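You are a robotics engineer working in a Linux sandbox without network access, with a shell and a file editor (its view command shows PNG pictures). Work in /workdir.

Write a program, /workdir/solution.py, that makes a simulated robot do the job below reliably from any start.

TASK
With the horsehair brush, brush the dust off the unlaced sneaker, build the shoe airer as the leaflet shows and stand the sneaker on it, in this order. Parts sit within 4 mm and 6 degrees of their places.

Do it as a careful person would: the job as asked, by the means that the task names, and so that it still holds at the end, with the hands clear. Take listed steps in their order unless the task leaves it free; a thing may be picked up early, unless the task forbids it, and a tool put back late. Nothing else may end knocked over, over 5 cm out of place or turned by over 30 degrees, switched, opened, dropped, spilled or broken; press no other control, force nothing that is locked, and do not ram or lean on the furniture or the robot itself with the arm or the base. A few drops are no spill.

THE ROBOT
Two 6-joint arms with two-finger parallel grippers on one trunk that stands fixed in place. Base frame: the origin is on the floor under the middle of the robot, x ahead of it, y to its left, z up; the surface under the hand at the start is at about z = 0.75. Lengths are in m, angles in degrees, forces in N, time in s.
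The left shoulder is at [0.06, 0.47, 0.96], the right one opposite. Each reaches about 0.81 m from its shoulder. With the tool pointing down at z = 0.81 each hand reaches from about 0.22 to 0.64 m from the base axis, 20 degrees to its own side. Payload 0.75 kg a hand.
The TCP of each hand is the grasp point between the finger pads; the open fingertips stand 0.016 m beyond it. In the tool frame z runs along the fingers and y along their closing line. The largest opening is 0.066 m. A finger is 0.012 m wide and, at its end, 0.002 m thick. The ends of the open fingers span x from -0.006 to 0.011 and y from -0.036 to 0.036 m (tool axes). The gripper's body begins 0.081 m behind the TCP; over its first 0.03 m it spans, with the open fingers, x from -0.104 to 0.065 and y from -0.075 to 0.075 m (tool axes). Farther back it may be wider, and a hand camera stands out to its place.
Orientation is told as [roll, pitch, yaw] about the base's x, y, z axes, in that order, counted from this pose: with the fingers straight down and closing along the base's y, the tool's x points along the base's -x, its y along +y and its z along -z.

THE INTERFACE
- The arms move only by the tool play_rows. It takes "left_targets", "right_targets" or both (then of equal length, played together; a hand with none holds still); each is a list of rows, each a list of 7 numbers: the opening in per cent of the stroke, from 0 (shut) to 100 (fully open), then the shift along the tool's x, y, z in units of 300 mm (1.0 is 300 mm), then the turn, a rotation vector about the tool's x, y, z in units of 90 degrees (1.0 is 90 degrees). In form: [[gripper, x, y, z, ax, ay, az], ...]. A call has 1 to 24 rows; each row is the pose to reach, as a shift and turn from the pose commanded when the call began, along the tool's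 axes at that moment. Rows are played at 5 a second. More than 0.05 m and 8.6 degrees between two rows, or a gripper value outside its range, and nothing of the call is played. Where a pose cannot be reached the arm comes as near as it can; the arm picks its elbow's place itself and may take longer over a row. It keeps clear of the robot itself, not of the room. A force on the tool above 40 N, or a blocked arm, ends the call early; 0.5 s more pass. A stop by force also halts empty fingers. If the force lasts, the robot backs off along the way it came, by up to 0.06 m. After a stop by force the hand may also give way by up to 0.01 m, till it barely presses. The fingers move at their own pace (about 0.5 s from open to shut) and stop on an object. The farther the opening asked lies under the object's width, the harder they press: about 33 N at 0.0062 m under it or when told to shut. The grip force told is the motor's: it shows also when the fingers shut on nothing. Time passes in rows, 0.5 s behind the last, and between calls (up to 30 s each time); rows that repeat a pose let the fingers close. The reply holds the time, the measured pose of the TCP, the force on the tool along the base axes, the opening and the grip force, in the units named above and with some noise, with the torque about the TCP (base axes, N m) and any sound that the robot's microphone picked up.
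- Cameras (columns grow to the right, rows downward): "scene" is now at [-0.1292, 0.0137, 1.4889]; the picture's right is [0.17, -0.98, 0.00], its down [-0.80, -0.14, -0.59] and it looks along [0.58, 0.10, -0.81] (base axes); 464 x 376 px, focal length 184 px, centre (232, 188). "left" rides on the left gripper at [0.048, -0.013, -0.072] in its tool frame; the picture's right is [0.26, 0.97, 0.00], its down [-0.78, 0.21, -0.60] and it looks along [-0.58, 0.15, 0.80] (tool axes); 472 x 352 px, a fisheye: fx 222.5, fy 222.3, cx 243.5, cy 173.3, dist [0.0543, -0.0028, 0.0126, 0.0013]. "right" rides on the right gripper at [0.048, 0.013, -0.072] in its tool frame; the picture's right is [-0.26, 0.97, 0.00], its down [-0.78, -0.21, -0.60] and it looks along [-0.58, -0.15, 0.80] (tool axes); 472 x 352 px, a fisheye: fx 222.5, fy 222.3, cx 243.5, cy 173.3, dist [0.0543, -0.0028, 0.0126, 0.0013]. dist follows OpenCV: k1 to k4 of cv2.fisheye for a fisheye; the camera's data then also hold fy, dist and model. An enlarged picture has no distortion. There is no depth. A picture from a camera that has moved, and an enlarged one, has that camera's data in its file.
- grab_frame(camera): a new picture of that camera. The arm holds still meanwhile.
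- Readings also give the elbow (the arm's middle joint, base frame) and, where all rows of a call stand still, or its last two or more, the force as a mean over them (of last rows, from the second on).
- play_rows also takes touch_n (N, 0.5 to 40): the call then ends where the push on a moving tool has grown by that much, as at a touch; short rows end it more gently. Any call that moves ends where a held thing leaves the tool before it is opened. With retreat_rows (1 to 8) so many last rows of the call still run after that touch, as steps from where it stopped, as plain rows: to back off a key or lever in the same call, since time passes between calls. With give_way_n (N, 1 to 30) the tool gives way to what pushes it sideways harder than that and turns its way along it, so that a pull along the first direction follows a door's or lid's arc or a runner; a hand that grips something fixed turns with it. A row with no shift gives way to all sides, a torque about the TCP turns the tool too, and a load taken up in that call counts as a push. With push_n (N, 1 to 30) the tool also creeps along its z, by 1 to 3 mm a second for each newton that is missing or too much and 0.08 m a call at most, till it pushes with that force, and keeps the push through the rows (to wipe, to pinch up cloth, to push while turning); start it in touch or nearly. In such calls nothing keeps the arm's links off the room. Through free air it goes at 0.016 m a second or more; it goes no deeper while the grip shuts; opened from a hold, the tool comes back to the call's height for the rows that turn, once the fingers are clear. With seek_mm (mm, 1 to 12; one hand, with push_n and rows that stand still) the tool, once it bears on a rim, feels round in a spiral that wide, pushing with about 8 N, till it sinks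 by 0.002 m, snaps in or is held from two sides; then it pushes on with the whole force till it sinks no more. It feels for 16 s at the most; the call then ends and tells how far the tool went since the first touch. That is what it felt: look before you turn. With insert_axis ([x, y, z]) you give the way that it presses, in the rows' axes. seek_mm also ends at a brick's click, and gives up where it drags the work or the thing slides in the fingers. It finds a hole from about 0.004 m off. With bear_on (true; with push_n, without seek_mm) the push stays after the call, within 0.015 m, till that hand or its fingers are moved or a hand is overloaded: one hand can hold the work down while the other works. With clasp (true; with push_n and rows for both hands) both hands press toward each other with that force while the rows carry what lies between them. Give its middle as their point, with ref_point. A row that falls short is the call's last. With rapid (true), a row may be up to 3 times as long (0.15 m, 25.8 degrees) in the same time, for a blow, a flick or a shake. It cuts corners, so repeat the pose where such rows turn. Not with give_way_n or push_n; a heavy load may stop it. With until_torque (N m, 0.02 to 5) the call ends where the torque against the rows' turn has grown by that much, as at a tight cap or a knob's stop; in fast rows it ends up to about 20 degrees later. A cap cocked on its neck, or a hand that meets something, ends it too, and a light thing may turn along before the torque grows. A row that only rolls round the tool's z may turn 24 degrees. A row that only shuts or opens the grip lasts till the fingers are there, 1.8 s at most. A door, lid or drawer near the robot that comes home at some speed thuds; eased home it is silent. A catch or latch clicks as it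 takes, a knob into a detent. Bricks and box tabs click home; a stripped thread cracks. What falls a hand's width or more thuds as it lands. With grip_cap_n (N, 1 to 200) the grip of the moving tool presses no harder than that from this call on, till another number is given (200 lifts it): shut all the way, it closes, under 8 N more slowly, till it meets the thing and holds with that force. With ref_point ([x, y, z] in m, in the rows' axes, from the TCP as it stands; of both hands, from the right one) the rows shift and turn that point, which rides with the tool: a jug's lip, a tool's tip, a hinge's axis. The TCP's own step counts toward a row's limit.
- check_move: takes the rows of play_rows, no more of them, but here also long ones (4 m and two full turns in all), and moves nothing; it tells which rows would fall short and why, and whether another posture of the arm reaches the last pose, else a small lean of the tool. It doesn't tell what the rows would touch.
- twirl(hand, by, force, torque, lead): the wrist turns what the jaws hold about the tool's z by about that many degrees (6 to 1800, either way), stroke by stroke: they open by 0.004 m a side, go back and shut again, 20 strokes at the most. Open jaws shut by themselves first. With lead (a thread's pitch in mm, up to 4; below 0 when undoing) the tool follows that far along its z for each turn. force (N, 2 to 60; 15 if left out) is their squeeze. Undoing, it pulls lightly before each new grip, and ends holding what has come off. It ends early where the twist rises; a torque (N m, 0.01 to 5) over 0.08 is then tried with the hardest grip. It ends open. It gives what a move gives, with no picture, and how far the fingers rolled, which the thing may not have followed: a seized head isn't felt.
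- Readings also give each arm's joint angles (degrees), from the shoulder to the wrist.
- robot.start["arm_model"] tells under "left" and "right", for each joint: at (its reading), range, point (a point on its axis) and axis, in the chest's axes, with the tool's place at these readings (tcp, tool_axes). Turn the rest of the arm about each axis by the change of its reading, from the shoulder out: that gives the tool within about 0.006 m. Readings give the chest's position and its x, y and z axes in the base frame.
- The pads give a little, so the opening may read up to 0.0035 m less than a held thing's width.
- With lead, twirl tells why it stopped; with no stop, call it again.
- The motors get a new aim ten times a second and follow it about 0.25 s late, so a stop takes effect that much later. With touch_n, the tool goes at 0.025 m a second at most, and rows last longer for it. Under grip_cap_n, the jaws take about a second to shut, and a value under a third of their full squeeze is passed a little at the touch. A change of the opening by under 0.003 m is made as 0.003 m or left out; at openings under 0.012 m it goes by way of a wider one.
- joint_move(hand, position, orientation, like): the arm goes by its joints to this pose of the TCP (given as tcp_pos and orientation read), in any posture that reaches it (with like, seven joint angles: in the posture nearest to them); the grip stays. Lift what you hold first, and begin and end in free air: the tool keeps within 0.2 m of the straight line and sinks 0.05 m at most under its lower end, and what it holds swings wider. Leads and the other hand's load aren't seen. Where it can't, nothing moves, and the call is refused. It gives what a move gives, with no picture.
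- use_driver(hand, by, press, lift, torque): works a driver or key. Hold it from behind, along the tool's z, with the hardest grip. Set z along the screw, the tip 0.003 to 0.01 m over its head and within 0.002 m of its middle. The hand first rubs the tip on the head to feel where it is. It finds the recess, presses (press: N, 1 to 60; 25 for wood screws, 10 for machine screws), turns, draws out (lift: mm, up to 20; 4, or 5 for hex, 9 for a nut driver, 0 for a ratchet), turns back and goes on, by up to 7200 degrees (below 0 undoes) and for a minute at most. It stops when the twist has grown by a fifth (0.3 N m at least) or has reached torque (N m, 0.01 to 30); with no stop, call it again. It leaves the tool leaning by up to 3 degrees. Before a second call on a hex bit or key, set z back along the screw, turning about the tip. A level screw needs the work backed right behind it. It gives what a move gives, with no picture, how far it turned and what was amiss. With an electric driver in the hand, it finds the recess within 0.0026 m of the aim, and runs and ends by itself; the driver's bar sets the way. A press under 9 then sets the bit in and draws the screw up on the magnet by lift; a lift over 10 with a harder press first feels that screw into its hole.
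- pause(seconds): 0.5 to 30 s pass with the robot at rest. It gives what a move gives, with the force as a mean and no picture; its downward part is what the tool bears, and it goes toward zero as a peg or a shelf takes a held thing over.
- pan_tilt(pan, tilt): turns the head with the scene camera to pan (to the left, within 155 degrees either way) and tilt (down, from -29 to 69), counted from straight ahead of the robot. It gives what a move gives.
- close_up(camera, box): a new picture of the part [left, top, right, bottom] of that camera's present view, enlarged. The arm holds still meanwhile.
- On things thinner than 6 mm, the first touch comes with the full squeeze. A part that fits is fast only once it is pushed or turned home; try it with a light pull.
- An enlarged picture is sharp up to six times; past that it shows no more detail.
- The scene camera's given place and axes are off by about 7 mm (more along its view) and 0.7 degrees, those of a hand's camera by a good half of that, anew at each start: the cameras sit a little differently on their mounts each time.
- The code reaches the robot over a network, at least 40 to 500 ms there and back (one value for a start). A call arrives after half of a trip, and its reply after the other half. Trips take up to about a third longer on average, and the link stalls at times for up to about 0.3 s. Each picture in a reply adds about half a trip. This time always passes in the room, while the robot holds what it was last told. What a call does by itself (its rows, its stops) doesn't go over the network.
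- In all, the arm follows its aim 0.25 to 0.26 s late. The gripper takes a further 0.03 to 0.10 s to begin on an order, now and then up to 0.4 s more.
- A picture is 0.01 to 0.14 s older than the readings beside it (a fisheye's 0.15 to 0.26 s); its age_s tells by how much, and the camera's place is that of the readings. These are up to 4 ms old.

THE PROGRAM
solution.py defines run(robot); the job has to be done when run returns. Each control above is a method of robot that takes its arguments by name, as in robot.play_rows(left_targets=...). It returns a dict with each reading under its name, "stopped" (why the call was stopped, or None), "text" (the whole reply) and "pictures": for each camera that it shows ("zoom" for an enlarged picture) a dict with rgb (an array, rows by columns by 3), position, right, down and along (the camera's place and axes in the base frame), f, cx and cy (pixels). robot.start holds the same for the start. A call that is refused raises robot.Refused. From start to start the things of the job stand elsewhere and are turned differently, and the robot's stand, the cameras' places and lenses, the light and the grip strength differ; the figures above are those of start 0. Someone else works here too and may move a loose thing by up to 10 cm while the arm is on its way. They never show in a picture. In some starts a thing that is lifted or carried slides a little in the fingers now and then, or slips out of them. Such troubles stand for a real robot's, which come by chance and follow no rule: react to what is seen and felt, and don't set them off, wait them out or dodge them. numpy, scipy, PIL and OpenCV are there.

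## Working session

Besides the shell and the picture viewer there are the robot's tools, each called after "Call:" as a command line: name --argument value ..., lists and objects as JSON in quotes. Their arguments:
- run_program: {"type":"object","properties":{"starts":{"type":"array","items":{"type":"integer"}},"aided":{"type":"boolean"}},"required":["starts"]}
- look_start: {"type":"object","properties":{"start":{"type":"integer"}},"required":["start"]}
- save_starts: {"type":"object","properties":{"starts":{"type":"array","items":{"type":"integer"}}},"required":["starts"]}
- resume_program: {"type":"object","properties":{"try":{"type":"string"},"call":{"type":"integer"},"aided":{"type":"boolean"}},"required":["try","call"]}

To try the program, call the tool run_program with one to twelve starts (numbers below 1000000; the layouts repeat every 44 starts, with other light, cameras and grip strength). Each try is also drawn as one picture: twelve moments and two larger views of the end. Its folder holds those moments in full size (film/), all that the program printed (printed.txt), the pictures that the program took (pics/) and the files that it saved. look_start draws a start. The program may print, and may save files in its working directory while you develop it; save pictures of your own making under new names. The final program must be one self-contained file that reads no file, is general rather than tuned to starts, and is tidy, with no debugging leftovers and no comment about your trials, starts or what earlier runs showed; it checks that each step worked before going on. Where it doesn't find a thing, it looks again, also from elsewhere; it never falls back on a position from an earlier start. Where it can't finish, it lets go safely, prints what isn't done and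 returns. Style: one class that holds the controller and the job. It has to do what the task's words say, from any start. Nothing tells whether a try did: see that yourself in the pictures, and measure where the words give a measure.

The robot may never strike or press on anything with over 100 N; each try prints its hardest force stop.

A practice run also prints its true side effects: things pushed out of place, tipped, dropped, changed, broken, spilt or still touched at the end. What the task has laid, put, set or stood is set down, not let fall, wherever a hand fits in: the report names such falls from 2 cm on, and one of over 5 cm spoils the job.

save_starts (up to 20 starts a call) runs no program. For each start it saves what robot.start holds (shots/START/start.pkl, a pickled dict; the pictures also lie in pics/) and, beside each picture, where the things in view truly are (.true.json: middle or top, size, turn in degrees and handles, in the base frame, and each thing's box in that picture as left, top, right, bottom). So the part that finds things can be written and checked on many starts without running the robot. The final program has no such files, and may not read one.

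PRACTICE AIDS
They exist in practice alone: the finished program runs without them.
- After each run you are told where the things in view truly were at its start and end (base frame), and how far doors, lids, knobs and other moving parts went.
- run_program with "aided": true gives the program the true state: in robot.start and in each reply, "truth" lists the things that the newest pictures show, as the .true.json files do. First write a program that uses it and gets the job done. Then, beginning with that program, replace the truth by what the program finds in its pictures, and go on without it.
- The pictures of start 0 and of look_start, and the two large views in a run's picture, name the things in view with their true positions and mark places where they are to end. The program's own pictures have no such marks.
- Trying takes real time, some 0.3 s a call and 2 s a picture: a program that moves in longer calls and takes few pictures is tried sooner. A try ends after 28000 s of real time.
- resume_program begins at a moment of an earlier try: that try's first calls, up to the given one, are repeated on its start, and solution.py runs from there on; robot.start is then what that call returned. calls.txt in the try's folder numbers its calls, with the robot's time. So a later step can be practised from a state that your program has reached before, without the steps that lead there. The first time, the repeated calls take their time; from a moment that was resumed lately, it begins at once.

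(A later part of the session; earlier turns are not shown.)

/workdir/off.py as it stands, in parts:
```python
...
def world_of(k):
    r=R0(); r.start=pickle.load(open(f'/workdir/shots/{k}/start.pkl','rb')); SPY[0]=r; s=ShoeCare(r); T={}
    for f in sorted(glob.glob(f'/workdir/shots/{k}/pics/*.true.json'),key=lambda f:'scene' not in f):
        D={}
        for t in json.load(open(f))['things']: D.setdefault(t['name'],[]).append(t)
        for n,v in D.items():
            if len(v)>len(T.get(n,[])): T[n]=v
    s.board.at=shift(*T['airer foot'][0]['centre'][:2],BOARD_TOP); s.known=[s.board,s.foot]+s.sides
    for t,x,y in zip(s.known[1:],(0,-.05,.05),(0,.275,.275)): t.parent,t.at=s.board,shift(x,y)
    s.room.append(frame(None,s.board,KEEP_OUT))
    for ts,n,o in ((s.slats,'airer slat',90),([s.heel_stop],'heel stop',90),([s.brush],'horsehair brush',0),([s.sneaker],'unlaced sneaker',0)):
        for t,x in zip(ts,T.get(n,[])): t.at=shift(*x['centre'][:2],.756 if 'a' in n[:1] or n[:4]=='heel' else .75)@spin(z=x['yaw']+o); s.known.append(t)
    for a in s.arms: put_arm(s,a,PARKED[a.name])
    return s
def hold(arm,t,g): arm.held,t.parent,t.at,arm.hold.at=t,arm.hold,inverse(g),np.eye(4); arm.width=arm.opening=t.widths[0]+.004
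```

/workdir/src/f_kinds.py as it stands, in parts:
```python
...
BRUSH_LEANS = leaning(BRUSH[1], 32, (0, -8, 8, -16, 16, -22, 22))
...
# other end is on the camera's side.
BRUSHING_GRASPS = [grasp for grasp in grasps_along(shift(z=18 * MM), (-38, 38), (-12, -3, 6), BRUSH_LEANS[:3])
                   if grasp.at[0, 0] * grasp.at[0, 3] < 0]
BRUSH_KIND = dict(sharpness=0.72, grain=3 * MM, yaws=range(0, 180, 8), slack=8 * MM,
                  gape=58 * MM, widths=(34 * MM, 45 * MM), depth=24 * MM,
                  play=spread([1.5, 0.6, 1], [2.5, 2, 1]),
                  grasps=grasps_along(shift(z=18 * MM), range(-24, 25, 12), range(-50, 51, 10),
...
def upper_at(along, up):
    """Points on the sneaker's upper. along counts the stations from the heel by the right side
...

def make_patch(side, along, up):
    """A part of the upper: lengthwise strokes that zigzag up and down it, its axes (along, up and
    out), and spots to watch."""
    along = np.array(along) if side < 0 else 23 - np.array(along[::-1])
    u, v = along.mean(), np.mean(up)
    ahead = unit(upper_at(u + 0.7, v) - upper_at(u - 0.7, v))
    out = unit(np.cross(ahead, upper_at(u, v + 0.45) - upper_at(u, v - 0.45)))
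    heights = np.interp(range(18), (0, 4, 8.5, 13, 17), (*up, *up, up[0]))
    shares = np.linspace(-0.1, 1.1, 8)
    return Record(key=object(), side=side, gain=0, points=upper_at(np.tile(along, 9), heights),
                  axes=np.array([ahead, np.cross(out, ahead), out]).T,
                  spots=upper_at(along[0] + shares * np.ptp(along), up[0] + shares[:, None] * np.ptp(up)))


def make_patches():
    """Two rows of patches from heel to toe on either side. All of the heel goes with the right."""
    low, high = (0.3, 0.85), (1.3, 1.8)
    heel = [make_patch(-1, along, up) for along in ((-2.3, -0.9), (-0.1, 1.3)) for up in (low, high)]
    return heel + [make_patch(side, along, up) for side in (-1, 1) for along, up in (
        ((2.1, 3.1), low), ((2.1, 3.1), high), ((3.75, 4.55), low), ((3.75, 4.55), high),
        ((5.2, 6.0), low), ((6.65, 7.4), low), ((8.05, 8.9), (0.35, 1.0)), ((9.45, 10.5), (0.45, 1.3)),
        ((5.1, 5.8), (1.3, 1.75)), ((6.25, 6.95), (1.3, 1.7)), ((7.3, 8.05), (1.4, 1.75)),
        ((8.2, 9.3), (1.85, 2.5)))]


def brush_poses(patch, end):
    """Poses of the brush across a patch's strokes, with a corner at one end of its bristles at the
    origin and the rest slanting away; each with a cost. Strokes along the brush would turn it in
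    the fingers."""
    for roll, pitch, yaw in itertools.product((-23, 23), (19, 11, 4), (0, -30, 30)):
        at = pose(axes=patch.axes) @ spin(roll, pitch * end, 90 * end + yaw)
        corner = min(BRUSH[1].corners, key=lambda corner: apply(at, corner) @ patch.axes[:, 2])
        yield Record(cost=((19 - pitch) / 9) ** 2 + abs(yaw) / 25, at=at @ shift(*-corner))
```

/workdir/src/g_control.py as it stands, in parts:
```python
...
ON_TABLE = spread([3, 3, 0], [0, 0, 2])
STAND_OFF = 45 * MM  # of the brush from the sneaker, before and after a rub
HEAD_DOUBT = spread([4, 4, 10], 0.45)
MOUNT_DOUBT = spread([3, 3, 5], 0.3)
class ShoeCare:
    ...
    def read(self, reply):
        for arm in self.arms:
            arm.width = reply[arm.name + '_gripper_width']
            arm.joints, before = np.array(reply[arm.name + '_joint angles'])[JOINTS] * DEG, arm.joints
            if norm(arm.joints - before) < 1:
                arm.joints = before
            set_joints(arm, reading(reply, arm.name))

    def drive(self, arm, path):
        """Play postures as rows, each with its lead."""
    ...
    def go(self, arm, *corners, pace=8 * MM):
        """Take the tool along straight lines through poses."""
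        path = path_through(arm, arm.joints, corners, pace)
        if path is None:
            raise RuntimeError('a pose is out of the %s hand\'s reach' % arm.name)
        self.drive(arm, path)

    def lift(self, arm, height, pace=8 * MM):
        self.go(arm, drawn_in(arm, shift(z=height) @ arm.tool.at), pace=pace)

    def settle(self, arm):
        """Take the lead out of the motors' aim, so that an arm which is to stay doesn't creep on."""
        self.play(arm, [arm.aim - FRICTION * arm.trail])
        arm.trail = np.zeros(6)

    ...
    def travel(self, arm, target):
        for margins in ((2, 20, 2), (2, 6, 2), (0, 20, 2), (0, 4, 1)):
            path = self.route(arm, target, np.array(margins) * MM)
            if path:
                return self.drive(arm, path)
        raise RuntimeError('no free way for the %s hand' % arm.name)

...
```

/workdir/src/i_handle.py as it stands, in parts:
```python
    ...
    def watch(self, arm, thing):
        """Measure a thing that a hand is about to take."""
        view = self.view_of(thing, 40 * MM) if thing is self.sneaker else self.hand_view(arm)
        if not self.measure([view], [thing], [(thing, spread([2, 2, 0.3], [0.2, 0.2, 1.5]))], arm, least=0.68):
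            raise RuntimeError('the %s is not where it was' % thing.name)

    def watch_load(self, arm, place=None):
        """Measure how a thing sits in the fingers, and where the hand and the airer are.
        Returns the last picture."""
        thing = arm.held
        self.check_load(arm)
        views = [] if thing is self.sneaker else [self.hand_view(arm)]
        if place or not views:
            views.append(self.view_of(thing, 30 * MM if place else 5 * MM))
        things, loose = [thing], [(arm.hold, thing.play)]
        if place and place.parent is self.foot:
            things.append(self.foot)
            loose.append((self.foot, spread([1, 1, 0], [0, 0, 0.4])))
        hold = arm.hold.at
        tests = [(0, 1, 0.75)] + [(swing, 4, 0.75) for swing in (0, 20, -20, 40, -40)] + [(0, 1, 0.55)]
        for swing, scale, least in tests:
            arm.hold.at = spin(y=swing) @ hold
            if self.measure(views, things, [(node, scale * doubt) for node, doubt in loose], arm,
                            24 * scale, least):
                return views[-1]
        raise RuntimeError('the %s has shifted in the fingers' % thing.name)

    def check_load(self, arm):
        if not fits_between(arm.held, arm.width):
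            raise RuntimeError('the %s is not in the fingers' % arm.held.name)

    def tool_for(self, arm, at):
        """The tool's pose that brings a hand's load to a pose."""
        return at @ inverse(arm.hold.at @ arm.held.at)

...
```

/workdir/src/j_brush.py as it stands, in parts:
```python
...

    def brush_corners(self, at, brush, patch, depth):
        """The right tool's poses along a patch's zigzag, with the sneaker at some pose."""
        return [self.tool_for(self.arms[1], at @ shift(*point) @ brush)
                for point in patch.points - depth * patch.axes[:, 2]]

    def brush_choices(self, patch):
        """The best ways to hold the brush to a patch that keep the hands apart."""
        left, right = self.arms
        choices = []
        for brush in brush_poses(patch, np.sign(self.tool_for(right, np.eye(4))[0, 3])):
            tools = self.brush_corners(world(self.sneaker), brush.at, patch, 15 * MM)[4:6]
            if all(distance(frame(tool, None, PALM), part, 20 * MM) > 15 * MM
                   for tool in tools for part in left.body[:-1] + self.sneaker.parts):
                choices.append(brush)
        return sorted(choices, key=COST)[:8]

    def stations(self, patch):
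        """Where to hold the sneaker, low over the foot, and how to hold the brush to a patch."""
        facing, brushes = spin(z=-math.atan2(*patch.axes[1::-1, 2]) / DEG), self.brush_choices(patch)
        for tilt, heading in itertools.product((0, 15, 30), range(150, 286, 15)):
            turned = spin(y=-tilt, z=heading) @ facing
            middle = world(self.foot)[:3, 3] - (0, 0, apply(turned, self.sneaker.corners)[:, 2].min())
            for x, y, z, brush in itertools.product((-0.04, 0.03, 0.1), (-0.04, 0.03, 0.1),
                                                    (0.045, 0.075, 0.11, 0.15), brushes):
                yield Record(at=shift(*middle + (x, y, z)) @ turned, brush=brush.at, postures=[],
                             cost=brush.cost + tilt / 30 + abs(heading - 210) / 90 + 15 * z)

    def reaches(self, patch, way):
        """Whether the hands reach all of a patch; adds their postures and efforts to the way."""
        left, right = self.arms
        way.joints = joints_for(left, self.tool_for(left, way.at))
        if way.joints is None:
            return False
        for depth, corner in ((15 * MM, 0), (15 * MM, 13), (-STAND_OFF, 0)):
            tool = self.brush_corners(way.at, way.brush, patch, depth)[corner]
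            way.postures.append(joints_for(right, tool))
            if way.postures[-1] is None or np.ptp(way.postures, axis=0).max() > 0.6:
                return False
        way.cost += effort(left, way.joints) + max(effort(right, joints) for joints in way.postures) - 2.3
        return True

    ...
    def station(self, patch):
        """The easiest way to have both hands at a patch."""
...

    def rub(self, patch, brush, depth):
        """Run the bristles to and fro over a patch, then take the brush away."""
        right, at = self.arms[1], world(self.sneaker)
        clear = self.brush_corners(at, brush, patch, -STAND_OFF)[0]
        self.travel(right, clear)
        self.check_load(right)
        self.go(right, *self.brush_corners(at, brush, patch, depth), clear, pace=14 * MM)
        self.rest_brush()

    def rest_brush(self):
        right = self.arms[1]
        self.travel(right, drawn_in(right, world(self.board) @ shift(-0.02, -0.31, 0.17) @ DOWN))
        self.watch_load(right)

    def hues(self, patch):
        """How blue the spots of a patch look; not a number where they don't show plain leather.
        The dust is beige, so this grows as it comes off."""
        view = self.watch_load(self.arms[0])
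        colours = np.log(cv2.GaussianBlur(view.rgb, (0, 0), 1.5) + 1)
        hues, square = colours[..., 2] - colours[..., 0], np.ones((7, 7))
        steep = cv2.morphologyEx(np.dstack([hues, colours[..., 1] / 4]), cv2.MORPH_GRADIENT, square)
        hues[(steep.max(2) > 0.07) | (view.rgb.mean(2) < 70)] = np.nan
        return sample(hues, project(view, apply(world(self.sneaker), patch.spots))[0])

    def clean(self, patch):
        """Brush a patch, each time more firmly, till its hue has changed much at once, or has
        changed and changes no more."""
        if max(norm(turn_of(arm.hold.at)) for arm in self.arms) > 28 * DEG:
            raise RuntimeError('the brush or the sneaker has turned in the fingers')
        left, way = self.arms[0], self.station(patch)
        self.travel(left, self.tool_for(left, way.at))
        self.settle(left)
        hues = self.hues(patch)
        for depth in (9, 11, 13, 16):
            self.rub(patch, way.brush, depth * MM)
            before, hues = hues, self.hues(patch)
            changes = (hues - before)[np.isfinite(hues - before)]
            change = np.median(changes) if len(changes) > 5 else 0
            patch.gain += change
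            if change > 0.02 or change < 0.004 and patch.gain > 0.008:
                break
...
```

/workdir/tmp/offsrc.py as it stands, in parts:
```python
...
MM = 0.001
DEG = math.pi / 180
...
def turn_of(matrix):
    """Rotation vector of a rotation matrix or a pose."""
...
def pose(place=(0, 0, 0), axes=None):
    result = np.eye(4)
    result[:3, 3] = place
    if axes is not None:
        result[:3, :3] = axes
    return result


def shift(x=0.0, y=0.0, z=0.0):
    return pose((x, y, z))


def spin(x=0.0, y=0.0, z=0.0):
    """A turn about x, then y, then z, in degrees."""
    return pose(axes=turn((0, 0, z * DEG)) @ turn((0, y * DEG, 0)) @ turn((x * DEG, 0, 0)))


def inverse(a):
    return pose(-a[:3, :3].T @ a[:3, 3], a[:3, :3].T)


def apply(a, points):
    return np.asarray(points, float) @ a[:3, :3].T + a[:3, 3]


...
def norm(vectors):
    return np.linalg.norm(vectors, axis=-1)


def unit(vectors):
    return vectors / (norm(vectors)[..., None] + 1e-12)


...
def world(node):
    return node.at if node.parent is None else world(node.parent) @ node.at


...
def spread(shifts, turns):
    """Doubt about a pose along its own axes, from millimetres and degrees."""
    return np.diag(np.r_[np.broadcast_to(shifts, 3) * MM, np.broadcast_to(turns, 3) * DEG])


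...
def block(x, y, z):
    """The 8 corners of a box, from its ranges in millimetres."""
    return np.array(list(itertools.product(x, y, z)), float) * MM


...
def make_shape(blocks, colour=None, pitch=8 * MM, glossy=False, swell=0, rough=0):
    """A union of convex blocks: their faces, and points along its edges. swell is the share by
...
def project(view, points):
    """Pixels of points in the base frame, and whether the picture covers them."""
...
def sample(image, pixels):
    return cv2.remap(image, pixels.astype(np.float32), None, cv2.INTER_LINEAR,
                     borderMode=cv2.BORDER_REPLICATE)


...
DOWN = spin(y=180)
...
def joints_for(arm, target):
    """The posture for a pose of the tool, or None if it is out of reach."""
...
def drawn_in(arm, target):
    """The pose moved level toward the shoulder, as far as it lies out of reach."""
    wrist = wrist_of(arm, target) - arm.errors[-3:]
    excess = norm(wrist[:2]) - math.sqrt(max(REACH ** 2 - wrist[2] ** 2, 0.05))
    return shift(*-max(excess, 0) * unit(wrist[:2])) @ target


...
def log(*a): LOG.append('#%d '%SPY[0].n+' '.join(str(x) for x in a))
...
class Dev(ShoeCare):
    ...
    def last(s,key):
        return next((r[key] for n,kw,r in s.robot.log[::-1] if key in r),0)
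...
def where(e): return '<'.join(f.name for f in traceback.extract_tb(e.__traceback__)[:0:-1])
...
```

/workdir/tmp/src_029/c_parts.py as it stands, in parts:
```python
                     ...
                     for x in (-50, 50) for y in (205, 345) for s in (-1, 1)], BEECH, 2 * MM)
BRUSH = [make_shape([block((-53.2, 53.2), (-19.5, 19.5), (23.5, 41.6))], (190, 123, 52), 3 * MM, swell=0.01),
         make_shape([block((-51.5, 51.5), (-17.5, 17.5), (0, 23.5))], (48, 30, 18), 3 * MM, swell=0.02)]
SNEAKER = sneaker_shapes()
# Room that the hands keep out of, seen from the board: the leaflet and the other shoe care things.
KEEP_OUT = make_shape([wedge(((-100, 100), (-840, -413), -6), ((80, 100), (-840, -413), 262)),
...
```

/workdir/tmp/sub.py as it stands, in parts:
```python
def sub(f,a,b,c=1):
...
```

```bash
cd /workdir; cat > /tmp/e.py <<'E'
from sub import sub
s=open('src/f_kinds.py').read()
a=s.index('def make_patch('); b=s.index('def brush_poses')
open('src/f_kinds.py','w').write(s[:a]+'''def make_patch(side, along, up):
    """A part of the upper: points for lengthwise strokes that rise and fall over it, its axes
    (along, up and out), and spots to watch."""
    u, v = 11.5 + side * (11.5 - np.mean(along)), np.mean(up)
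    length, height = np.ptp(along) / 2, np.ptp(up) / 2
    ahead = unit(upper_at(u + 0.7, v) - upper_at(u - 0.7, v))
    out = unit(np.cross(ahead, upper_at(u, v + 0.45) - upper_at(u, v - 0.45)))
    phases, shares = np.arange(18) * math.tau / 18, np.linspace(-1, 1, 8)
    return Record(key=object(), side=side, gain=0, axes=np.array([ahead, np.cross(out, ahead), out]).T,
                  points=upper_at(u + length * np.cos(3 * phases), v + height * np.sin(phases + 0.35)),
                  spots=upper_at(u + 0.7 * length * shares, v + 1.2 * height * shares[:, None]))


def make_patches():
    """Two rows of patches from heel to toe on either side. All of the heel goes with the right."""
    low, high = (0.35, 0.85), (1.3, 1.75)
    heel = [make_patch(-1, along, up) for along in ((-2.5, -0.7), (-0.3, 1.5)) for up in (low, high)]
    return heel + [make_patch(side, along, up) for side in (-1, 1) for along, up in (
        ((1.9, 3.3), low), ((1.9, 3.3), high), ((3.5, 4.8), low), ((3.5, 4.7), high),
        ((5.0, 6.2), low), ((4.85, 5.95), high), ((6.4, 7.6), low), ((6.0, 7.1), high),
        ((7.8, 9.1), (0.45, 1.05)), ((7.2, 8.4), (1.4, 1.75)), ((9.0, 10.7), (0.85, 1.45)),
        ((8.0, 9.6), (1.9, 2.5)))]


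'''+s[b:])
sub('src/f_kinds.py','''shift(z=18 * MM), (-38, 38), (-12, -3, 6), BRUSH_LEANS[:3])
                   if grasp''','''shift(z=18 * MM), (-38, 38), (-12, -3, 6), BRUSH_LEANS[:3])
                   if grasp''')
sub('src/f_kinds.py','BRUSH_KIND = dict(sharpness=0.72,','BRUSH_KIND = dict(sharpness=0.98,')
sub('src/f_kinds.py','play=spread([1.5, 0.6, 1], [2.5, 2, 1])','play=spread([1.5, 0.6, 1.5], [2.5, 3, 1])')
sub('src/c_parts.py','''BRUSH = [make_shape([block((-53.2, 53.2), (-19.5, 19.5), (23.5, 41.6))], (190, 123, 52), 3 * MM, swell=0.01),
         make_shape([block((-51.5, 51.5), (-17.5, 17.5), (0, 23.5))], (48, 30, 18), 3 * MM, swell=0.02)]''',
'''BRUSH = [make_shape([block((-53.2, 53.2), (-19.5, 19.5), (23.5, 41.6))], (190, 123, 52), 3 * MM,
                    glossy=True, swell=0.01, rough=MM),
         make_shape([block((-51.5, 51.5), (-17.5, 17.5), (0, 23.5))], (48, 30, 18), 3 * MM,
                    swell=0.02, rough=MM)]''')
s=open('src/j_brush.py').read()
a=s.index('    def brush_corners'); b=s.index('    def brush_choices')
s=s[:a]+'''    def brush_tool(self, at, brush, patch, k, offset):
        """The right tool's pose with the bristles at a patch's kth point, or off it along the
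        patch's axes, for a pose of the sneaker."""
        return self.tool_for(self.arms[1], at @ shift(*patch.points[k] + patch.axes @ offset) @ brush)

'''+s[b:]
a=s.index('    def rub(')
s=s[:a]+'''    def rub(self, patch, brush, depth):
        """Run the bristles to and fro over a patch, then take the brush away. Both arms give way
        to the push, so after each round the strokes are shifted by what they have missed."""
        right, at, offset = self.arms[1], world(self.sneaker), np.array([0, 0, -depth])
        clear = self.brush_tool(at, brush, patch, -1, STAND_OFF)
        self.travel(right, clear)
        self.check_load(right)
        for _ in range(3):
            tools = [self.brush_tool(at, brush, patch, k, offset) for k in range(len(patch.points))]
            planned = self.go(right, *tools, pace=20 * MM)
            reached = (inverse(world(self.sneaker)) @ world(self.brush) @ inverse(brush))[:3, 3]
            missed = (patch.points[-1] - reached) @ patch.axes[:, 1]
            offset[1] = np.clip(offset[1] + 0.8 * missed, -8 * MM, 14 * MM)
            right.joints = planned  # lest the servo make up for the push
        self.go(right, clear, pace=20 * MM)
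        self.rest_brush()

    def rest_brush(self):
        """Hold the brush out of the way and side-on to the scene camera, and measure it."""
        right, spot = self.arms[1], apply(world(self.board), (-0.02, -0.29, 0.17))
        sight = spot - self.head.at[:3, 3]
        self.travel(right, drawn_in(right, pose(spot) @ spin(z=math.atan2(sight[0], -sight[1]) / DEG) @ DOWN))
        self.watch_load(right)

    def hues(self, patch):
        """How blue the spots of a patch look; not a number where they don't show plain leather.
        The dust is beige, so this grows as it comes off."""
        view = self.watch_load(self.arms[0])
        colours = np.log(cv2.GaussianBlur(view.rgb, (0, 0), 1.5) + 1)
        hues, square = colours[..., 2] - colours[..., 0], np.ones((7, 7))
        steep = cv2.morphologyEx(np.dstack([hues, colours[..., 1] / 4]), cv2.MORPH_GRADIENT, square)
        hues[(steep.max(2) > 0.07) | (view.rgb.mean(2) < 70)] = np.nan
        hues = sample(hues, project(view, apply(world(self.sneaker), patch.spots))[0])
        return np.where(hues > np.fmax.reduce(hues, None) - 0.15, hues, np.nan)

    def clean(self, patch):
        """Brush a patch, each time more firmly, till its hue has changed much at once, or has
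        changed and changes no more."""
        if max(norm(turn_of(arm.hold.at)) for arm in self.arms) > 26 * DEG:
            raise RuntimeError('the brush or the sneaker has turned in the fingers')
        left, way = self.arms[0], self.station(patch)
        self.travel(left, self.tool_for(left, way.at))
        self.settle(left)
        hues = self.hues(patch)
        for depth in (8, 10, 13):
            self.rub(patch, way.brush, depth * MM)
            before, hues = hues, self.hues(patch)
            changes = (hues - before)[np.isfinite(hues - before)]
            change = np.median(changes) if len(changes) > 5 else 0
            patch.gain += change
            if change > 0.026 or change < 0.006 and patch.gain > 0.012:
                break
        self.dusty.remove(patch)
'''
open('src/j_brush.py','w').write(s)
sub('src/j_brush.py','''            tools = self.brush_corners(world(self.sneaker), brush.at, patch, 15 * MM)[4:6]
''','''            tools = [self.brush_tool(world(self.sneaker), brush.at, patch, *end) for end in STROKE_ENDS]
''')
sub('src/j_brush.py','''        for depth, corner in ((15 * MM, 0), (15 * MM, 13), (-STAND_OFF, 0)):
            tool = self.brush_corners(way.at, way.brush, patch, depth)[corner]
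            way.postures.append(joints_for(right, tool))
''','''        for end in (*STROKE_ENDS, (-1, STAND_OFF)):
            way.postures.append(joints_for(right, self.brush_tool(way.at, way.brush, patch, *end)))
''')
sub('src/j_brush.py','''        """Where to hold the sneaker, low over the foot, and how to hold the brush to a patch."""
''','''        """Where to hold the sneaker, low over the foot and with a patch in the scene camera's view,
        and how to hold the brush to that patch."""
''')
sub('src/j_brush.py','''            for x, y, z, brush in''','''            shown = unit(self.head.at[:3, 3] - middle) @ apply(turned, patch.axes[:, 2])
            cost = tilt / 30 + abs(heading - 210) / 90 + 12 * max(0, 0.55 - shown)
            for x, y, z, brush in''')
sub('src/j_brush.py','cost=brush.cost + tilt / 30 + abs(heading - 210) / 90 + 15 * z)','cost=cost + brush.cost + 15 * z)')
sub('src/f_kinds.py' if 'STAND_OFF = ' in open('src/f_kinds.py').read() else 'src/g_control.py','''STAND_OFF = 45 * MM  # of the brush from the sneaker, before and after a rub
''','''# Offsets of the brush from a patch: before and after a rub, and the farthest, with their points.
STAND_OFF = np.array([0, 0, 45]) * MM
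STROKE_ENDS = [(3, np.array([0, 6, -13]) * MM), (12, np.array([0, 0, -13]) * MM)]
''')
sub('src/g_control.py','''        """Take the tool along straight lines through poses."""''','''        """Take the tool along straight lines through poses. Returns the posture planned for the last."""''')
sub('src/g_control.py','''        self.drive(arm, path)

    def lift''','''        self.drive(arm, path)
        return path[-1]

    def lift''')
sub('src/i_handle.py','''        if place or not views:
''','''        if place or thing in (self.sneaker, self.brush):
''')
sub('off.py','''    s.room.append(''','''    s.head.at=shift(-.13,.01,1.49); s.room.append(''')
E
PYTHONPATH=tmp python3 /tmp/e.py; ./py tmp/st.py "[3,9,11]" "[1,-1]" "[-3]"
```

```text
3 side 1 tilt -3 2.9(c30 y128 t30 z110 e42) 2.5(c18 y111 t0 z110 e20) 2.8(c30 y133 t30 z110 e34) 2.7(c29 y131 t15 z110 e35) 2.7(c30 y127 t30 z110 e33) 2.3(c24 y168 t30 z45 e55) 2.5(c30 y163 t30 z45 e49) 1.8(c14 y-163 t15 z45 e67) 2.0(c30 y-177 t30 z45 e58) 1.7(c30 y-160 t15 z45 e61) 1.4(c30 y170 t15 z75 e66) 1.4(c26 y-138 t0 z45 e81) 13s
3 side -1 tilt -3 2.8(c20 y63 t15 z110 e28) 2.5(c17 y51 t0 z75 e13) 1.5(c21 y13 t15 z45 e26) 0.8(c23 y-6 t15 z45 e34) 1.8(c16 y-50 t15 z45 e27) 0.6(c11 y-50 t0 z45 e36) 2.0(c20 y-40 t30 z45 e30) 1.7(c14 y-67 t0 z45 e29) 1.6(c22 y-55 t15 z75 e25) 0.8(c14 y-65 t0 z45 e33) 1.5(c22 y-65 t15 z75 e34) 1.2(c14 y-36 t0 z45 e39) 1.3(c21 y-88 t15 z45 e46) 1.2(c28 y-71 t0 z45 e52) 1.2(c30 y-115 t15 z45 e60) 1.1(c30 y-91 t0 z45 e51) 12s
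9 side 1 tilt -3 1.9(c30 y113 t15 z110 e29) 1.9(c11 y96 t0 z110 e28) 2.6(c30 y133 t30 z75 e34) 2.1(c24 y161 t30 z45 e38) 2.4(c22 y142 t30 z75 e33) 1.8(c22 y138 t0 z110 e19) 2.3(c30 y163 t30 z45 e49) 1.6(c14 y-163 t0 z45 e55) 1.8(c20 y-175 t15 z45 e49) 1.2(c30 y-175 t15 z45 e61) 1.1(c30 y-160 t15 z45 e53) 0.9(c25 y-168 t0 z45 e51) 11s
9 side -1 tilt -3 2.7(c23 y65 t30 z75 e41) 2.3(c10 y51 t0 z45 e30) 1.4(c24 y13 t15 z45 e26) 0.8(c23 y-6 t15 z45 e34) 1.1(c16 y-50 t15 z45 e27) 0.5(c11 y-50 t0 z45 e36) 1.6(c22 y-55 t30 z45 e30) 1.2(c14 y-82 t0 z45 e29) 1.6(c22 y-55 t15 z75 e25) 0.6(c14 y-65 t0 z45 e33) 1.5(c19 y-65 t15 z75 e34) 1.3(c14 y-36 t0 z45 e39) 1.3(c21 y-88 t15 z45 e46) 1.2(c24 y-85 t15 z45 e60) 1.0(c23 y-116 t0 z75 e48) 0.9(c14 y-91 t0 z45 e51) 13s
11 side 1 tilt -3 1.8(c30 y128 t30 z45 e42) 1.2(c20 y126 t15 z45 e34) 1.9(c22 y133 t15 z75 e21) 1.0(c20 y115 t0 z75 e21) 2.1(c28 y142 t30 z45 e33) 1.5(c26 y138 t0 z75 e19) 1.9(c22 y148 t15 z75 e33) 1.0(c14 y152 t0 z45 e55) 1.7(c21 y-175 t15 z45 e49) 0.9(c30 y-174 t0 z45 e53) 1.5(c15 y-175 t15 z45 e66) 1.1(c30 y-153 t0 z45 e51) 9s
11 side -1 tilt -3 2.0(c22 y63 t15 z45 e28) 1.7(c17 y66 t0 z75 e13) 1.5(c21 y13 t15 z45 e26) 1.2(c19 y10 t0 z75 e20) 2.1(c17 y-20 t15 z45 e27) 1.3(c14 y-20 t0 z45 e36) 2.5(c22 y-25 t30 z45 e30) 2.0(c25 y-52 t15 z75 e42) 1.9(c22 y-40 t15 z75 e25) 1.3(c16 y-50 t0 z75 e33) 1.8(c23 y-50 t0 z110 e21) 1.4(c13 y-36 t0 z45 e39) 1.6(c21 y-73 t15 z45 e46) 1.1(c23 y-86 t0 z45 e52) 0.9(c17 y-116 t0 z75 e48) 0.9(c14 y-91 t0 z45 e51) 11s
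```

```bash
cd /workdir && ls && wc -l src/*.py && cat mk.sh mocks.sh x3.py
```

```text
__pycache__
dev.py
dims.py
ev
last
ld.py
mk.sh
mock.py
mocks.sh
mont.py
off.py
old
pho.py
pics
py
replay.py
runs
shots
solution.py
src
start0
tmp
unwrap.py
wrap.py
x1.py
x2.py
x3.py
  128 src/a_head.py
   92 src/b_shapes.py
   92 src/c_parts.py
  242 src/d_fit.py
  197 src/e_arm.py
  152 src/f_kinds.py
  145 src/g_control.py
  171 src/h_see.py
  224 src/i_handle.py
  122 src/j_brush.py
  127 src/k_job.py
    4 src/z_run.py
 1696 total
#!/bin/bash
# mk.sh [exp]  -> solution.py ; with an experiment file the dev wrapper is appended
cd /workdir
if [ -n "$1" ]; then cat src/[a-y]_*.py wrap.py $1 > solution.py; else cat src/[a-z]_*.py > solution.py; fi
python3 -m py_compile solution.py && wc -l solution.py
#!/bin/bash
# mocks.sh steps layouts... (two processes)
cd /workdir; st=$1; shift; a=(); b=(); i=0
for k in "$@"; do if ((i++%2)); then b+=($k); else a+=($k); fi; done
timeout 560 ./py mock.py $st ${a[@]} > tmp/m0.txt 2>&1 &
sleep 1; timeout 560 ./py mock.py $st ${b[@]} > tmp/m1.txt 2>&1; wait; cat tmp/m0.txt tmp/m1.txt | sort -n | cut -c1-${W:-520}
MAX_TROUBLES=5; MAX_CLOCK=2900
def experiment(s,T):
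    for step in (s.prepare,s.brush_sneaker,s.return_brush,s.build_airer,s.stand_sneaker):
        t=s.insist(step)
        if t: print(t); return
    print('done',s.clock())
```

```bash
cd /workdir && cat src/a_head.py src/b_shapes.py src/c_parts.py
```

```text
"""Brush the dust off the unlaced sneaker, build the shoe airer, stand the sneaker on it.

The arms' readings are some millimetres and degrees off, so every grasp and every placing is
measured: shape models of the things are fitted to the edges in the scene camera's and the hand
cameras' pictures. The joints have friction, so the hands are brought to a pose by a servo on the
joint readings. Lengths are in metres, poses are 4 x 4 matrices.
"""
import bisect
import contextlib
import itertools
import math
import operator
from types import SimpleNamespace as Record

import cv2
import numpy as np
from scipy import ndimage

MM = 0.001
DEG = math.pi / 180
COST = operator.attrgetter('cost')


# ---------------------------------------------------------------- poses and frames

def turn(vector):
    """Rotation matrix of a rotation vector."""
    return cv2.Rodrigues(np.asarray(vector, float))[0]


def turn_of(matrix):
    """Rotation vector of a rotation matrix or a pose."""
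    axis = (matrix[[2, 0, 1], [1, 2, 0]] - matrix[[1, 2, 0], [2, 0, 1]]) / 2
    sine, cosine = math.hypot(*axis), (matrix[:3, :3].trace() - 1) / 2
    if sine < 1e-3 and cosine < 0:
        return cv2.Rodrigues(matrix[:3, :3])[0].ravel()
    return axis * math.atan2(sine, cosine) / max(sine, 1e-12)


def pose(place=(0, 0, 0), axes=None):
    result = np.eye(4)
    result[:3, 3] = place
    if axes is not None:
        result[:3, :3] = axes
    return result


def shift(x=0.0, y=0.0, z=0.0):
    return pose((x, y, z))


def spin(x=0.0, y=0.0, z=0.0):
    """A turn about x, then y, then z, in degrees."""
    return pose(axes=turn((0, 0, z * DEG)) @ turn((0, y * DEG, 0)) @ turn((x * DEG, 0, 0)))


def inverse(a):
    return pose(-a[:3, :3].T @ a[:3, 3], a[:3, :3].T)


def apply(a, points):
    return np.asarray(points, float) @ a[:3, :3].T + a[:3, 3]


def gap(a, b):
    """Shift and turn, along the common axes, that lead from pose a to pose b."""
    return np.r_[b[:3, 3] - a[:3, 3], turn_of(b[:3, :3] @ a[:3, :3].T)]


def moved(a, step):
    return pose(a[:3, 3] + step[:3], turn(step[3:]) @ a[:3, :3])


def nearest_axes(rows):
    """The rotation matrix nearest to three axes."""
    left, _, right = np.linalg.svd(np.array(rows, float).T)
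    return left @ right


def yaw_of(a):
    return math.atan2(a[1, 0], a[0, 0]) / DEG


def norm(vectors):
    return np.linalg.norm(vectors, axis=-1)


def unit(vectors):
    return vectors / (norm(vectors)[..., None] + 1e-12)


def angle_about(axis, a, b):
    """The turn about an axis that takes one direction toward another."""
    return math.atan2(np.linalg.det([axis, a, b]), a @ b - (axis @ a) * (axis @ b))


def frame(at=None, parent=None, shape=None, **more):
    """A node in the tree of frames: a thing, a tool or a camera. It equals only itself."""
    return Record(key=object(), at=np.eye(4) if at is None else at, parent=parent, shape=shape, **more)


def make_thing(name, *shapes, **more):
    """A loose thing: a frame with its first shape, on which its other shapes hang."""
    thing = frame(None, None, shapes[0], name=name, home=None, **more)
    thing.corners = np.vstack([shape.corners for shape in shapes])
    thing.parts = [thing] + [frame(None, thing, shape) for shape in shapes[1:]]
    return thing


def world(node):
    return node.at if node.parent is None else world(node.parent) @ node.at


def hangs_on(node, other):
    return node is not None and (node is other or hangs_on(node.parent, other))


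def attach(node, parent):
    """Hang a frame on another parent and leave it where it is."""
    at = world(node)
    node.parent, node.at = parent, at if parent is None else inverse(world(parent)) @ at


def spread(shifts, turns):
    """Doubt about a pose along its own axes, from millimetres and degrees."""
    return np.diag(np.r_[np.broadcast_to(shifts, 3) * MM, np.broadcast_to(turns, 3) * DEG])


# ---------------------------------------------------------------- shapes

BEECH, PINE, SLATE, WALNUT = (220, 176, 118), (180, 152, 108), (75, 71, 62), (88, 60, 40)


def block(x, y, z):
    """The 8 corners of a box, from its ranges in millimetres."""
    return np.array(list(itertools.product(x, y, z)), float) * MM


def wedge(low, high):
    """The 8 corners of a block between two level rectangles, each (x range, y range, z) in mm."""
    return np.array([(end[0][i], end[1][j], end[2]) for i in (0, 1) for j in (0, 1)
                     for end in (low, high)], float) * MM


def loft(low, high):
    """Blocks between two rings, each a list of stations (x, right y, left y, z) in mm."""
    rings = np.array([low, high], float) * MM
    return [np.array([ring[k + i, [0, 1 + j, 3]] for i in (0, 1) for j in (0, 1) for ring in rings])
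            for k in range(len(low) - 1)]


def reach_into(planes, points):
    """How far points lie outside the nearest block (negative: inside)."""
    return (np.einsum('mfk,nk->nmf', planes[..., :3], points) - planes[..., 3]).max(2).min(1)


def make_shape(blocks, colour=None, pitch=8 * MM, glossy=False, swell=0, rough=0):
    """A union of convex blocks: their faces, and points along its edges. swell is the share by
    which it may look larger or smaller along its axes, rough how far its true edges may stray."""
    corners = np.array(blocks)
    cube = corners.reshape(-1, 2, 2, 2, 3)
    planes = []
    for axis, end in itertools.product((1, 2, 3), (0, 1)):
        face = cube.take(end, axis)
        normal = unit(np.cross(face[:, 1, 1] - face[:, 0, 0], face[:, 1, 0] - face[:, 0, 1]))
        middle = face.mean((1, 2))
        normal *= np.sign(((middle - corners.mean(1)) * normal).sum(1))[:, None]
        planes.append(np.c_[normal, (normal * middle).sum(1)])
    planes, points, tangents = np.stack(planes, 1), [], []
    for axis in (1, 2, 3):
        for a, b in zip(cube.take(0, axis).reshape(-1, 3), cube.take(1, axis).reshape(-1, 3)):
            count = round(norm(b - a) / pitch)
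            points += [a + (b - a) * (k + 0.5) / count for k in range(count)]
            tangents += [unit(b - a)] * count
    points, tangents = np.array(points), np.array(tangents)
    across = unit(np.cross(tangents, (0.31, 0.52, 0.83)))
    filled = sum(reach_into(planes, points + 0.1 * MM * (
        math.cos(a) * across + math.sin(a) * np.cross(tangents, across))) < 0
        for a in np.arange(12) * math.pi / 6)
    keep = np.flatnonzero(filled % 6)
    keep = keep[np.sort(np.unique(np.round(points[keep] / MM, 1), axis=0, return_index=True)[1])]
    corners = corners.reshape(-1, 3)
    return Record(planes=planes, points=points[keep], tangents=tangents[keep], pitch=pitch,
                  corners=corners, bounds=np.stack([corners.min(0), corners.max(0)]),
                  colour=colour, glossy=glossy, swell=swell, rough=rough)


def distance(a, b, enough):
    """How far two things are apart (negative: they overlap), but no more than is enough."""
    between = inverse(world(a)) @ world(b)
    for one, other, at in ((a, b, between), (b, a, inverse(between))):
        low, high = one.shape.bounds + np.array([[-1], [1]]) * max(enough, 0)
        corners = apply(at, other.shape.corners)
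        if (corners.max(0) < low).any() or (corners.min(0) > high).any():
            break
        points = apply(at, other.shape.points)
        near = points[((points > low) & (points < high)).all(1)]
        if len(near):
            enough = min(enough, reach_into(one.shape.planes, near).min())
    return enough


def bounds_of(things):
    """The lowest and the highest corner of each thing's box along the base's axes."""
    corners = [apply(world(thing), thing.shape.corners) for thing in things]
    return np.array([points.min(0) for points in corners]), np.array([points.max(0) for points in corners])


def overlap(a, b):
    """Whether the core of one thing lies in another."""
    core = 0.7 * a.shape.points + 0.3 * a.shape.corners.mean(0)
    return reach_into(b.shape.planes, apply(inverse(world(b)) @ world(a), core[::3])).min() < 0


def misplaced(thing, goal):
    """How far a thing's corners are from where they should be, along each of the goal's axes."""
    corners = thing.shape.corners
    return np.abs(apply(inverse(goal) @ world(thing), corners) - corners).max(0)


def foot_blocks():
    blocks = [block((-75, 75), (-135, 135), (0, 4))]
    for x, s in itertools.product((-58, 58), (-1, 1)):
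        blocks += [block((x + s * 4.7, x + s * 8.5), (-130, 130), (4, 18)),
                   block((x - 4.7, x + 4.7), (s * 125.9, s * 130), (4, 18))]
    return blocks + [block((-49.5, 49.5), (s * 129.3, s * 132.7), (4, 12.4)) for s in (-1, 1)]


def side_blocks():
    """A side stands along y with its low end at +y: seven teeth with six notches between them."""
    cuts = [124.8] + [y + s * 8.25 for y, _ in NOTCHES for s in (1, -1)] + [-124.8]
    blocks = []
    for k, (high, low) in enumerate(zip(cuts, cuts[1:])):
        corners = block((-4, 4), (low, high), (0, NOTCHES[k // 2][1] if k % 2 else 1))
        if k % 2 == 0:
            corners[1::2, 2] = 60.5 * MM - 0.138 * corners[1::2, 1]
        blocks.append(corners)
    return blocks


def sneaker_shapes():
    """Sole, upper, collar with tongue, eyelets and the dark inside; the toe points along x."""
    tread, welt, waist, top = SNEAKER_RINGS
    collar = loft([(-127, 0, 10, 92), (-120, 0, 23, 88), (-108, 18, 33, 80), (-87, 28, 39, 75),
                   (-55, 33, 40, 80), (-32, 36, 39, 93), (-18, 37, 40, 99)],
                  [(-127, 0, 11, 103), (-113, 0, 23, 105), (-106, 17, 32, 93), (-85, 25, 39, 81),
                   (-58, 30, 43, 88), (-37, 31, 44, 105), (-19, 33, 42, 109)])
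    tongue = loft([(-26, -29, 33, 98), (-20, -30, 30, 105)], [(-42, -25, 25, 124), (-40, -23, 24, 123)])
    eyelets = [block((x - 3.2, x + 3.2), (s * y - 2.6, s * y + 2.6), (z - 2, z + 2.5)) for s in (1, -1)
               for x, y, z in ((51, 22, 67), (35, 29, 72), (18, 34, 78), (3, 38, 86), (-13, 41, 96))]
    inside = loft(*(top[1:6] * (1, 0.8, 0.8, 1) + (0, 0, 0, z) for z in (-3, 2)))
    return [make_shape(blocks, colour, 2.5 * MM, swell=0.01) for blocks, colour in (
        (loft(tread, welt), (230, 215, 192)),
        (loft(welt, waist) + loft(waist, top), (195, 184, 158)),
        (collar + [b * (1, -1, 1) for b in collar] + tongue, (93, 97, 100)),
        (eyelets, (40, 40, 42)), (inside, (32, 35, 38)))]


# Level cuts through the sneaker from its tread to its collar, as stations from heel to toe.
SNEAKER_RINGS = np.array([
    [(-134, -10, 11, 6), (-127, -24, 25, 4), (-110, -36, 37, 1), (-86, -39, 40, 1),
     (-55, -40, 38, 1), (-20, -43, 38, 2), (15, -49, 47, 1), (50, -53, 54, 1),
     (80, -48, 52, 3), (107, -32, 41, 7), (122, -14, 28, 12), (131, -2, 13, 15)],
    [(-132, -8, 8, 30), (-125, -23, 23, 31), (-110, -34, 35, 31), (-86, -37, 38, 30),
     (-55, -37, 36, 30), (-20, -40, 36, 27), (15, -47, 44, 22), (50, -50, 51, 19),
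     (80, -45, 49, 21), (106, -31, 42, 25), (122, -15, 28, 28), (130, 0, 13, 29)],
    [(-133, -9, 9, 60), (-126, -23, 22, 60), (-110, -35, 33, 60), (-86, -40, 37, 58),
     (-55, -44, 39, 54), (-20, -48, 42, 55), (15, -49, 46, 51), (50, -49, 49, 46),
     (80, -42, 47, 44), (105, -28, 36, 41), (118, -11, 24, 39), (126, 0, 14, 37)],
    [(-132, -7, 7, 87), (-124, -18, 18, 90), (-108, -28, 29, 82), (-86, -34, 34, 74),
     (-55, -39, 38, 80), (-20, -40, 39, 99), (15, -35, 33, 81), (50, -22, 21, 69),
     (78, -17, 19, 62), (101, -11, 16, 58), (114, -3, 12, 50), (123, 2, 8, 44)]])
NOTCHES = [(110 - 44 * k, 34.3 + 6.07 * k) for k in range(6)]  # y and floor height on a side, mm
SLOT_X, SLOT_FLOOR = 58 * MM, 4 * MM
BOARD_THICKNESS = 6 * MM

FOOT = make_shape(foot_blocks(), SLATE, 3 * MM)
SIDE = make_shape(side_blocks(), BEECH, 2 * MM)
# The bars are 15 mm wide; in some lights their rounded edges show a little inside of that.
SLAT = make_shape([block((-71.8, 71.8), (-7.3, 7.3), (0, 14.85))], BEECH, 2 * MM, swell=(0, 0.04, 0))
HEEL_STOP = make_shape([block((-71.8, 71.8), (-7.3, 7.3), (0, 41.85))], WALNUT, 2 * MM,
                       glossy=True, swell=(0, 0.04, 0))
BOARD = make_shape([block((-117.5, 117.5), (-405, 405), (-6, 0))], PINE, 5 * MM)
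CLEATS = make_shape([block((x + s * 5.2, x + s * 12.4), (y - 11.7, y + 11.7), (0, 12))
                     for x in (-50, 50) for y in (205, 345) for s in (-1, 1)], BEECH, 2 * MM)
BRUSH = [make_shape([block((-53.2, 53.2), (-19.5, 19.5), (23.5, 41.6))], (190, 123, 52), 3 * MM,
                    glossy=True, swell=0.01, rough=MM),
         make_shape([block((-51.5, 51.5), (-17.5, 17.5), (0, 23.5))], (48, 30, 18), 3 * MM,
                    swell=0.02, rough=MM)]
SNEAKER = sneaker_shapes()
# Room that the hands keep out of, seen from the board: the leaflet and the other shoe care things.
KEEP_OUT = make_shape([wedge(((-100, 100), (-840, -413), -6), ((80, 100), (-840, -413), 262)),
                       block((155, 400), (-358, -202), (-6, 145)),
                       block((132, 160), (-330, -226), (-6, 105)),
                       block((135, 600), (-900, -530), (-6, 250)),
                       block((480, 700), (-530, 500), (-6, 250))], pitch=15 * MM)
PLATFORM = make_shape([block((-300, 178), (-600, 600), (770, 842))], pitch=20 * MM)
TABLE = make_shape([block((-200, 1200), (-1000, 1000), (700, 750))], (148, 99, 74), 0.2)

FINGERS = [make_shape([wedge(((-0.9, 9.4), (0.3 * s, 1.4 * s), 17.9), ((-18, 19), (4.8 * s, 23.9 * s), -32)),
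                       wedge(((-18, 19), (4.8 * s, 23.9 * s), -32), ((-26.4, 22), (7.3 * s, 20 * s), -55))],
                      (45, 45, 45), 1.5 * MM) for s in (1, -1)]
KNUCKLES = [make_shape([wedge(((-8, 22), (5 * s, 24 * s), -33), ((-20, 30), (6 * s, 27 * s), -48)),
                        block((-20, 30), (6 * s, 27 * s), (-82, -48))]) for s in (1, -1)]
PALM = make_shape([block((-30, 30), (-75, 75), (-112, -74)),
                   block((-104, -30), (-25, 25), (-135, -83)),
                   block((-32, 32), (-32, 32), (-225, -112))])
CAMERA_POD = make_shape([block((30, 65), (-24, 24), (-92, -66))])
FOREARM = make_shape([block((-20, 130), (-40, 40), (-35, 35)),
                      block((130, 330), (-25, 25), (-25, 25))], pitch=20 * MM)
```

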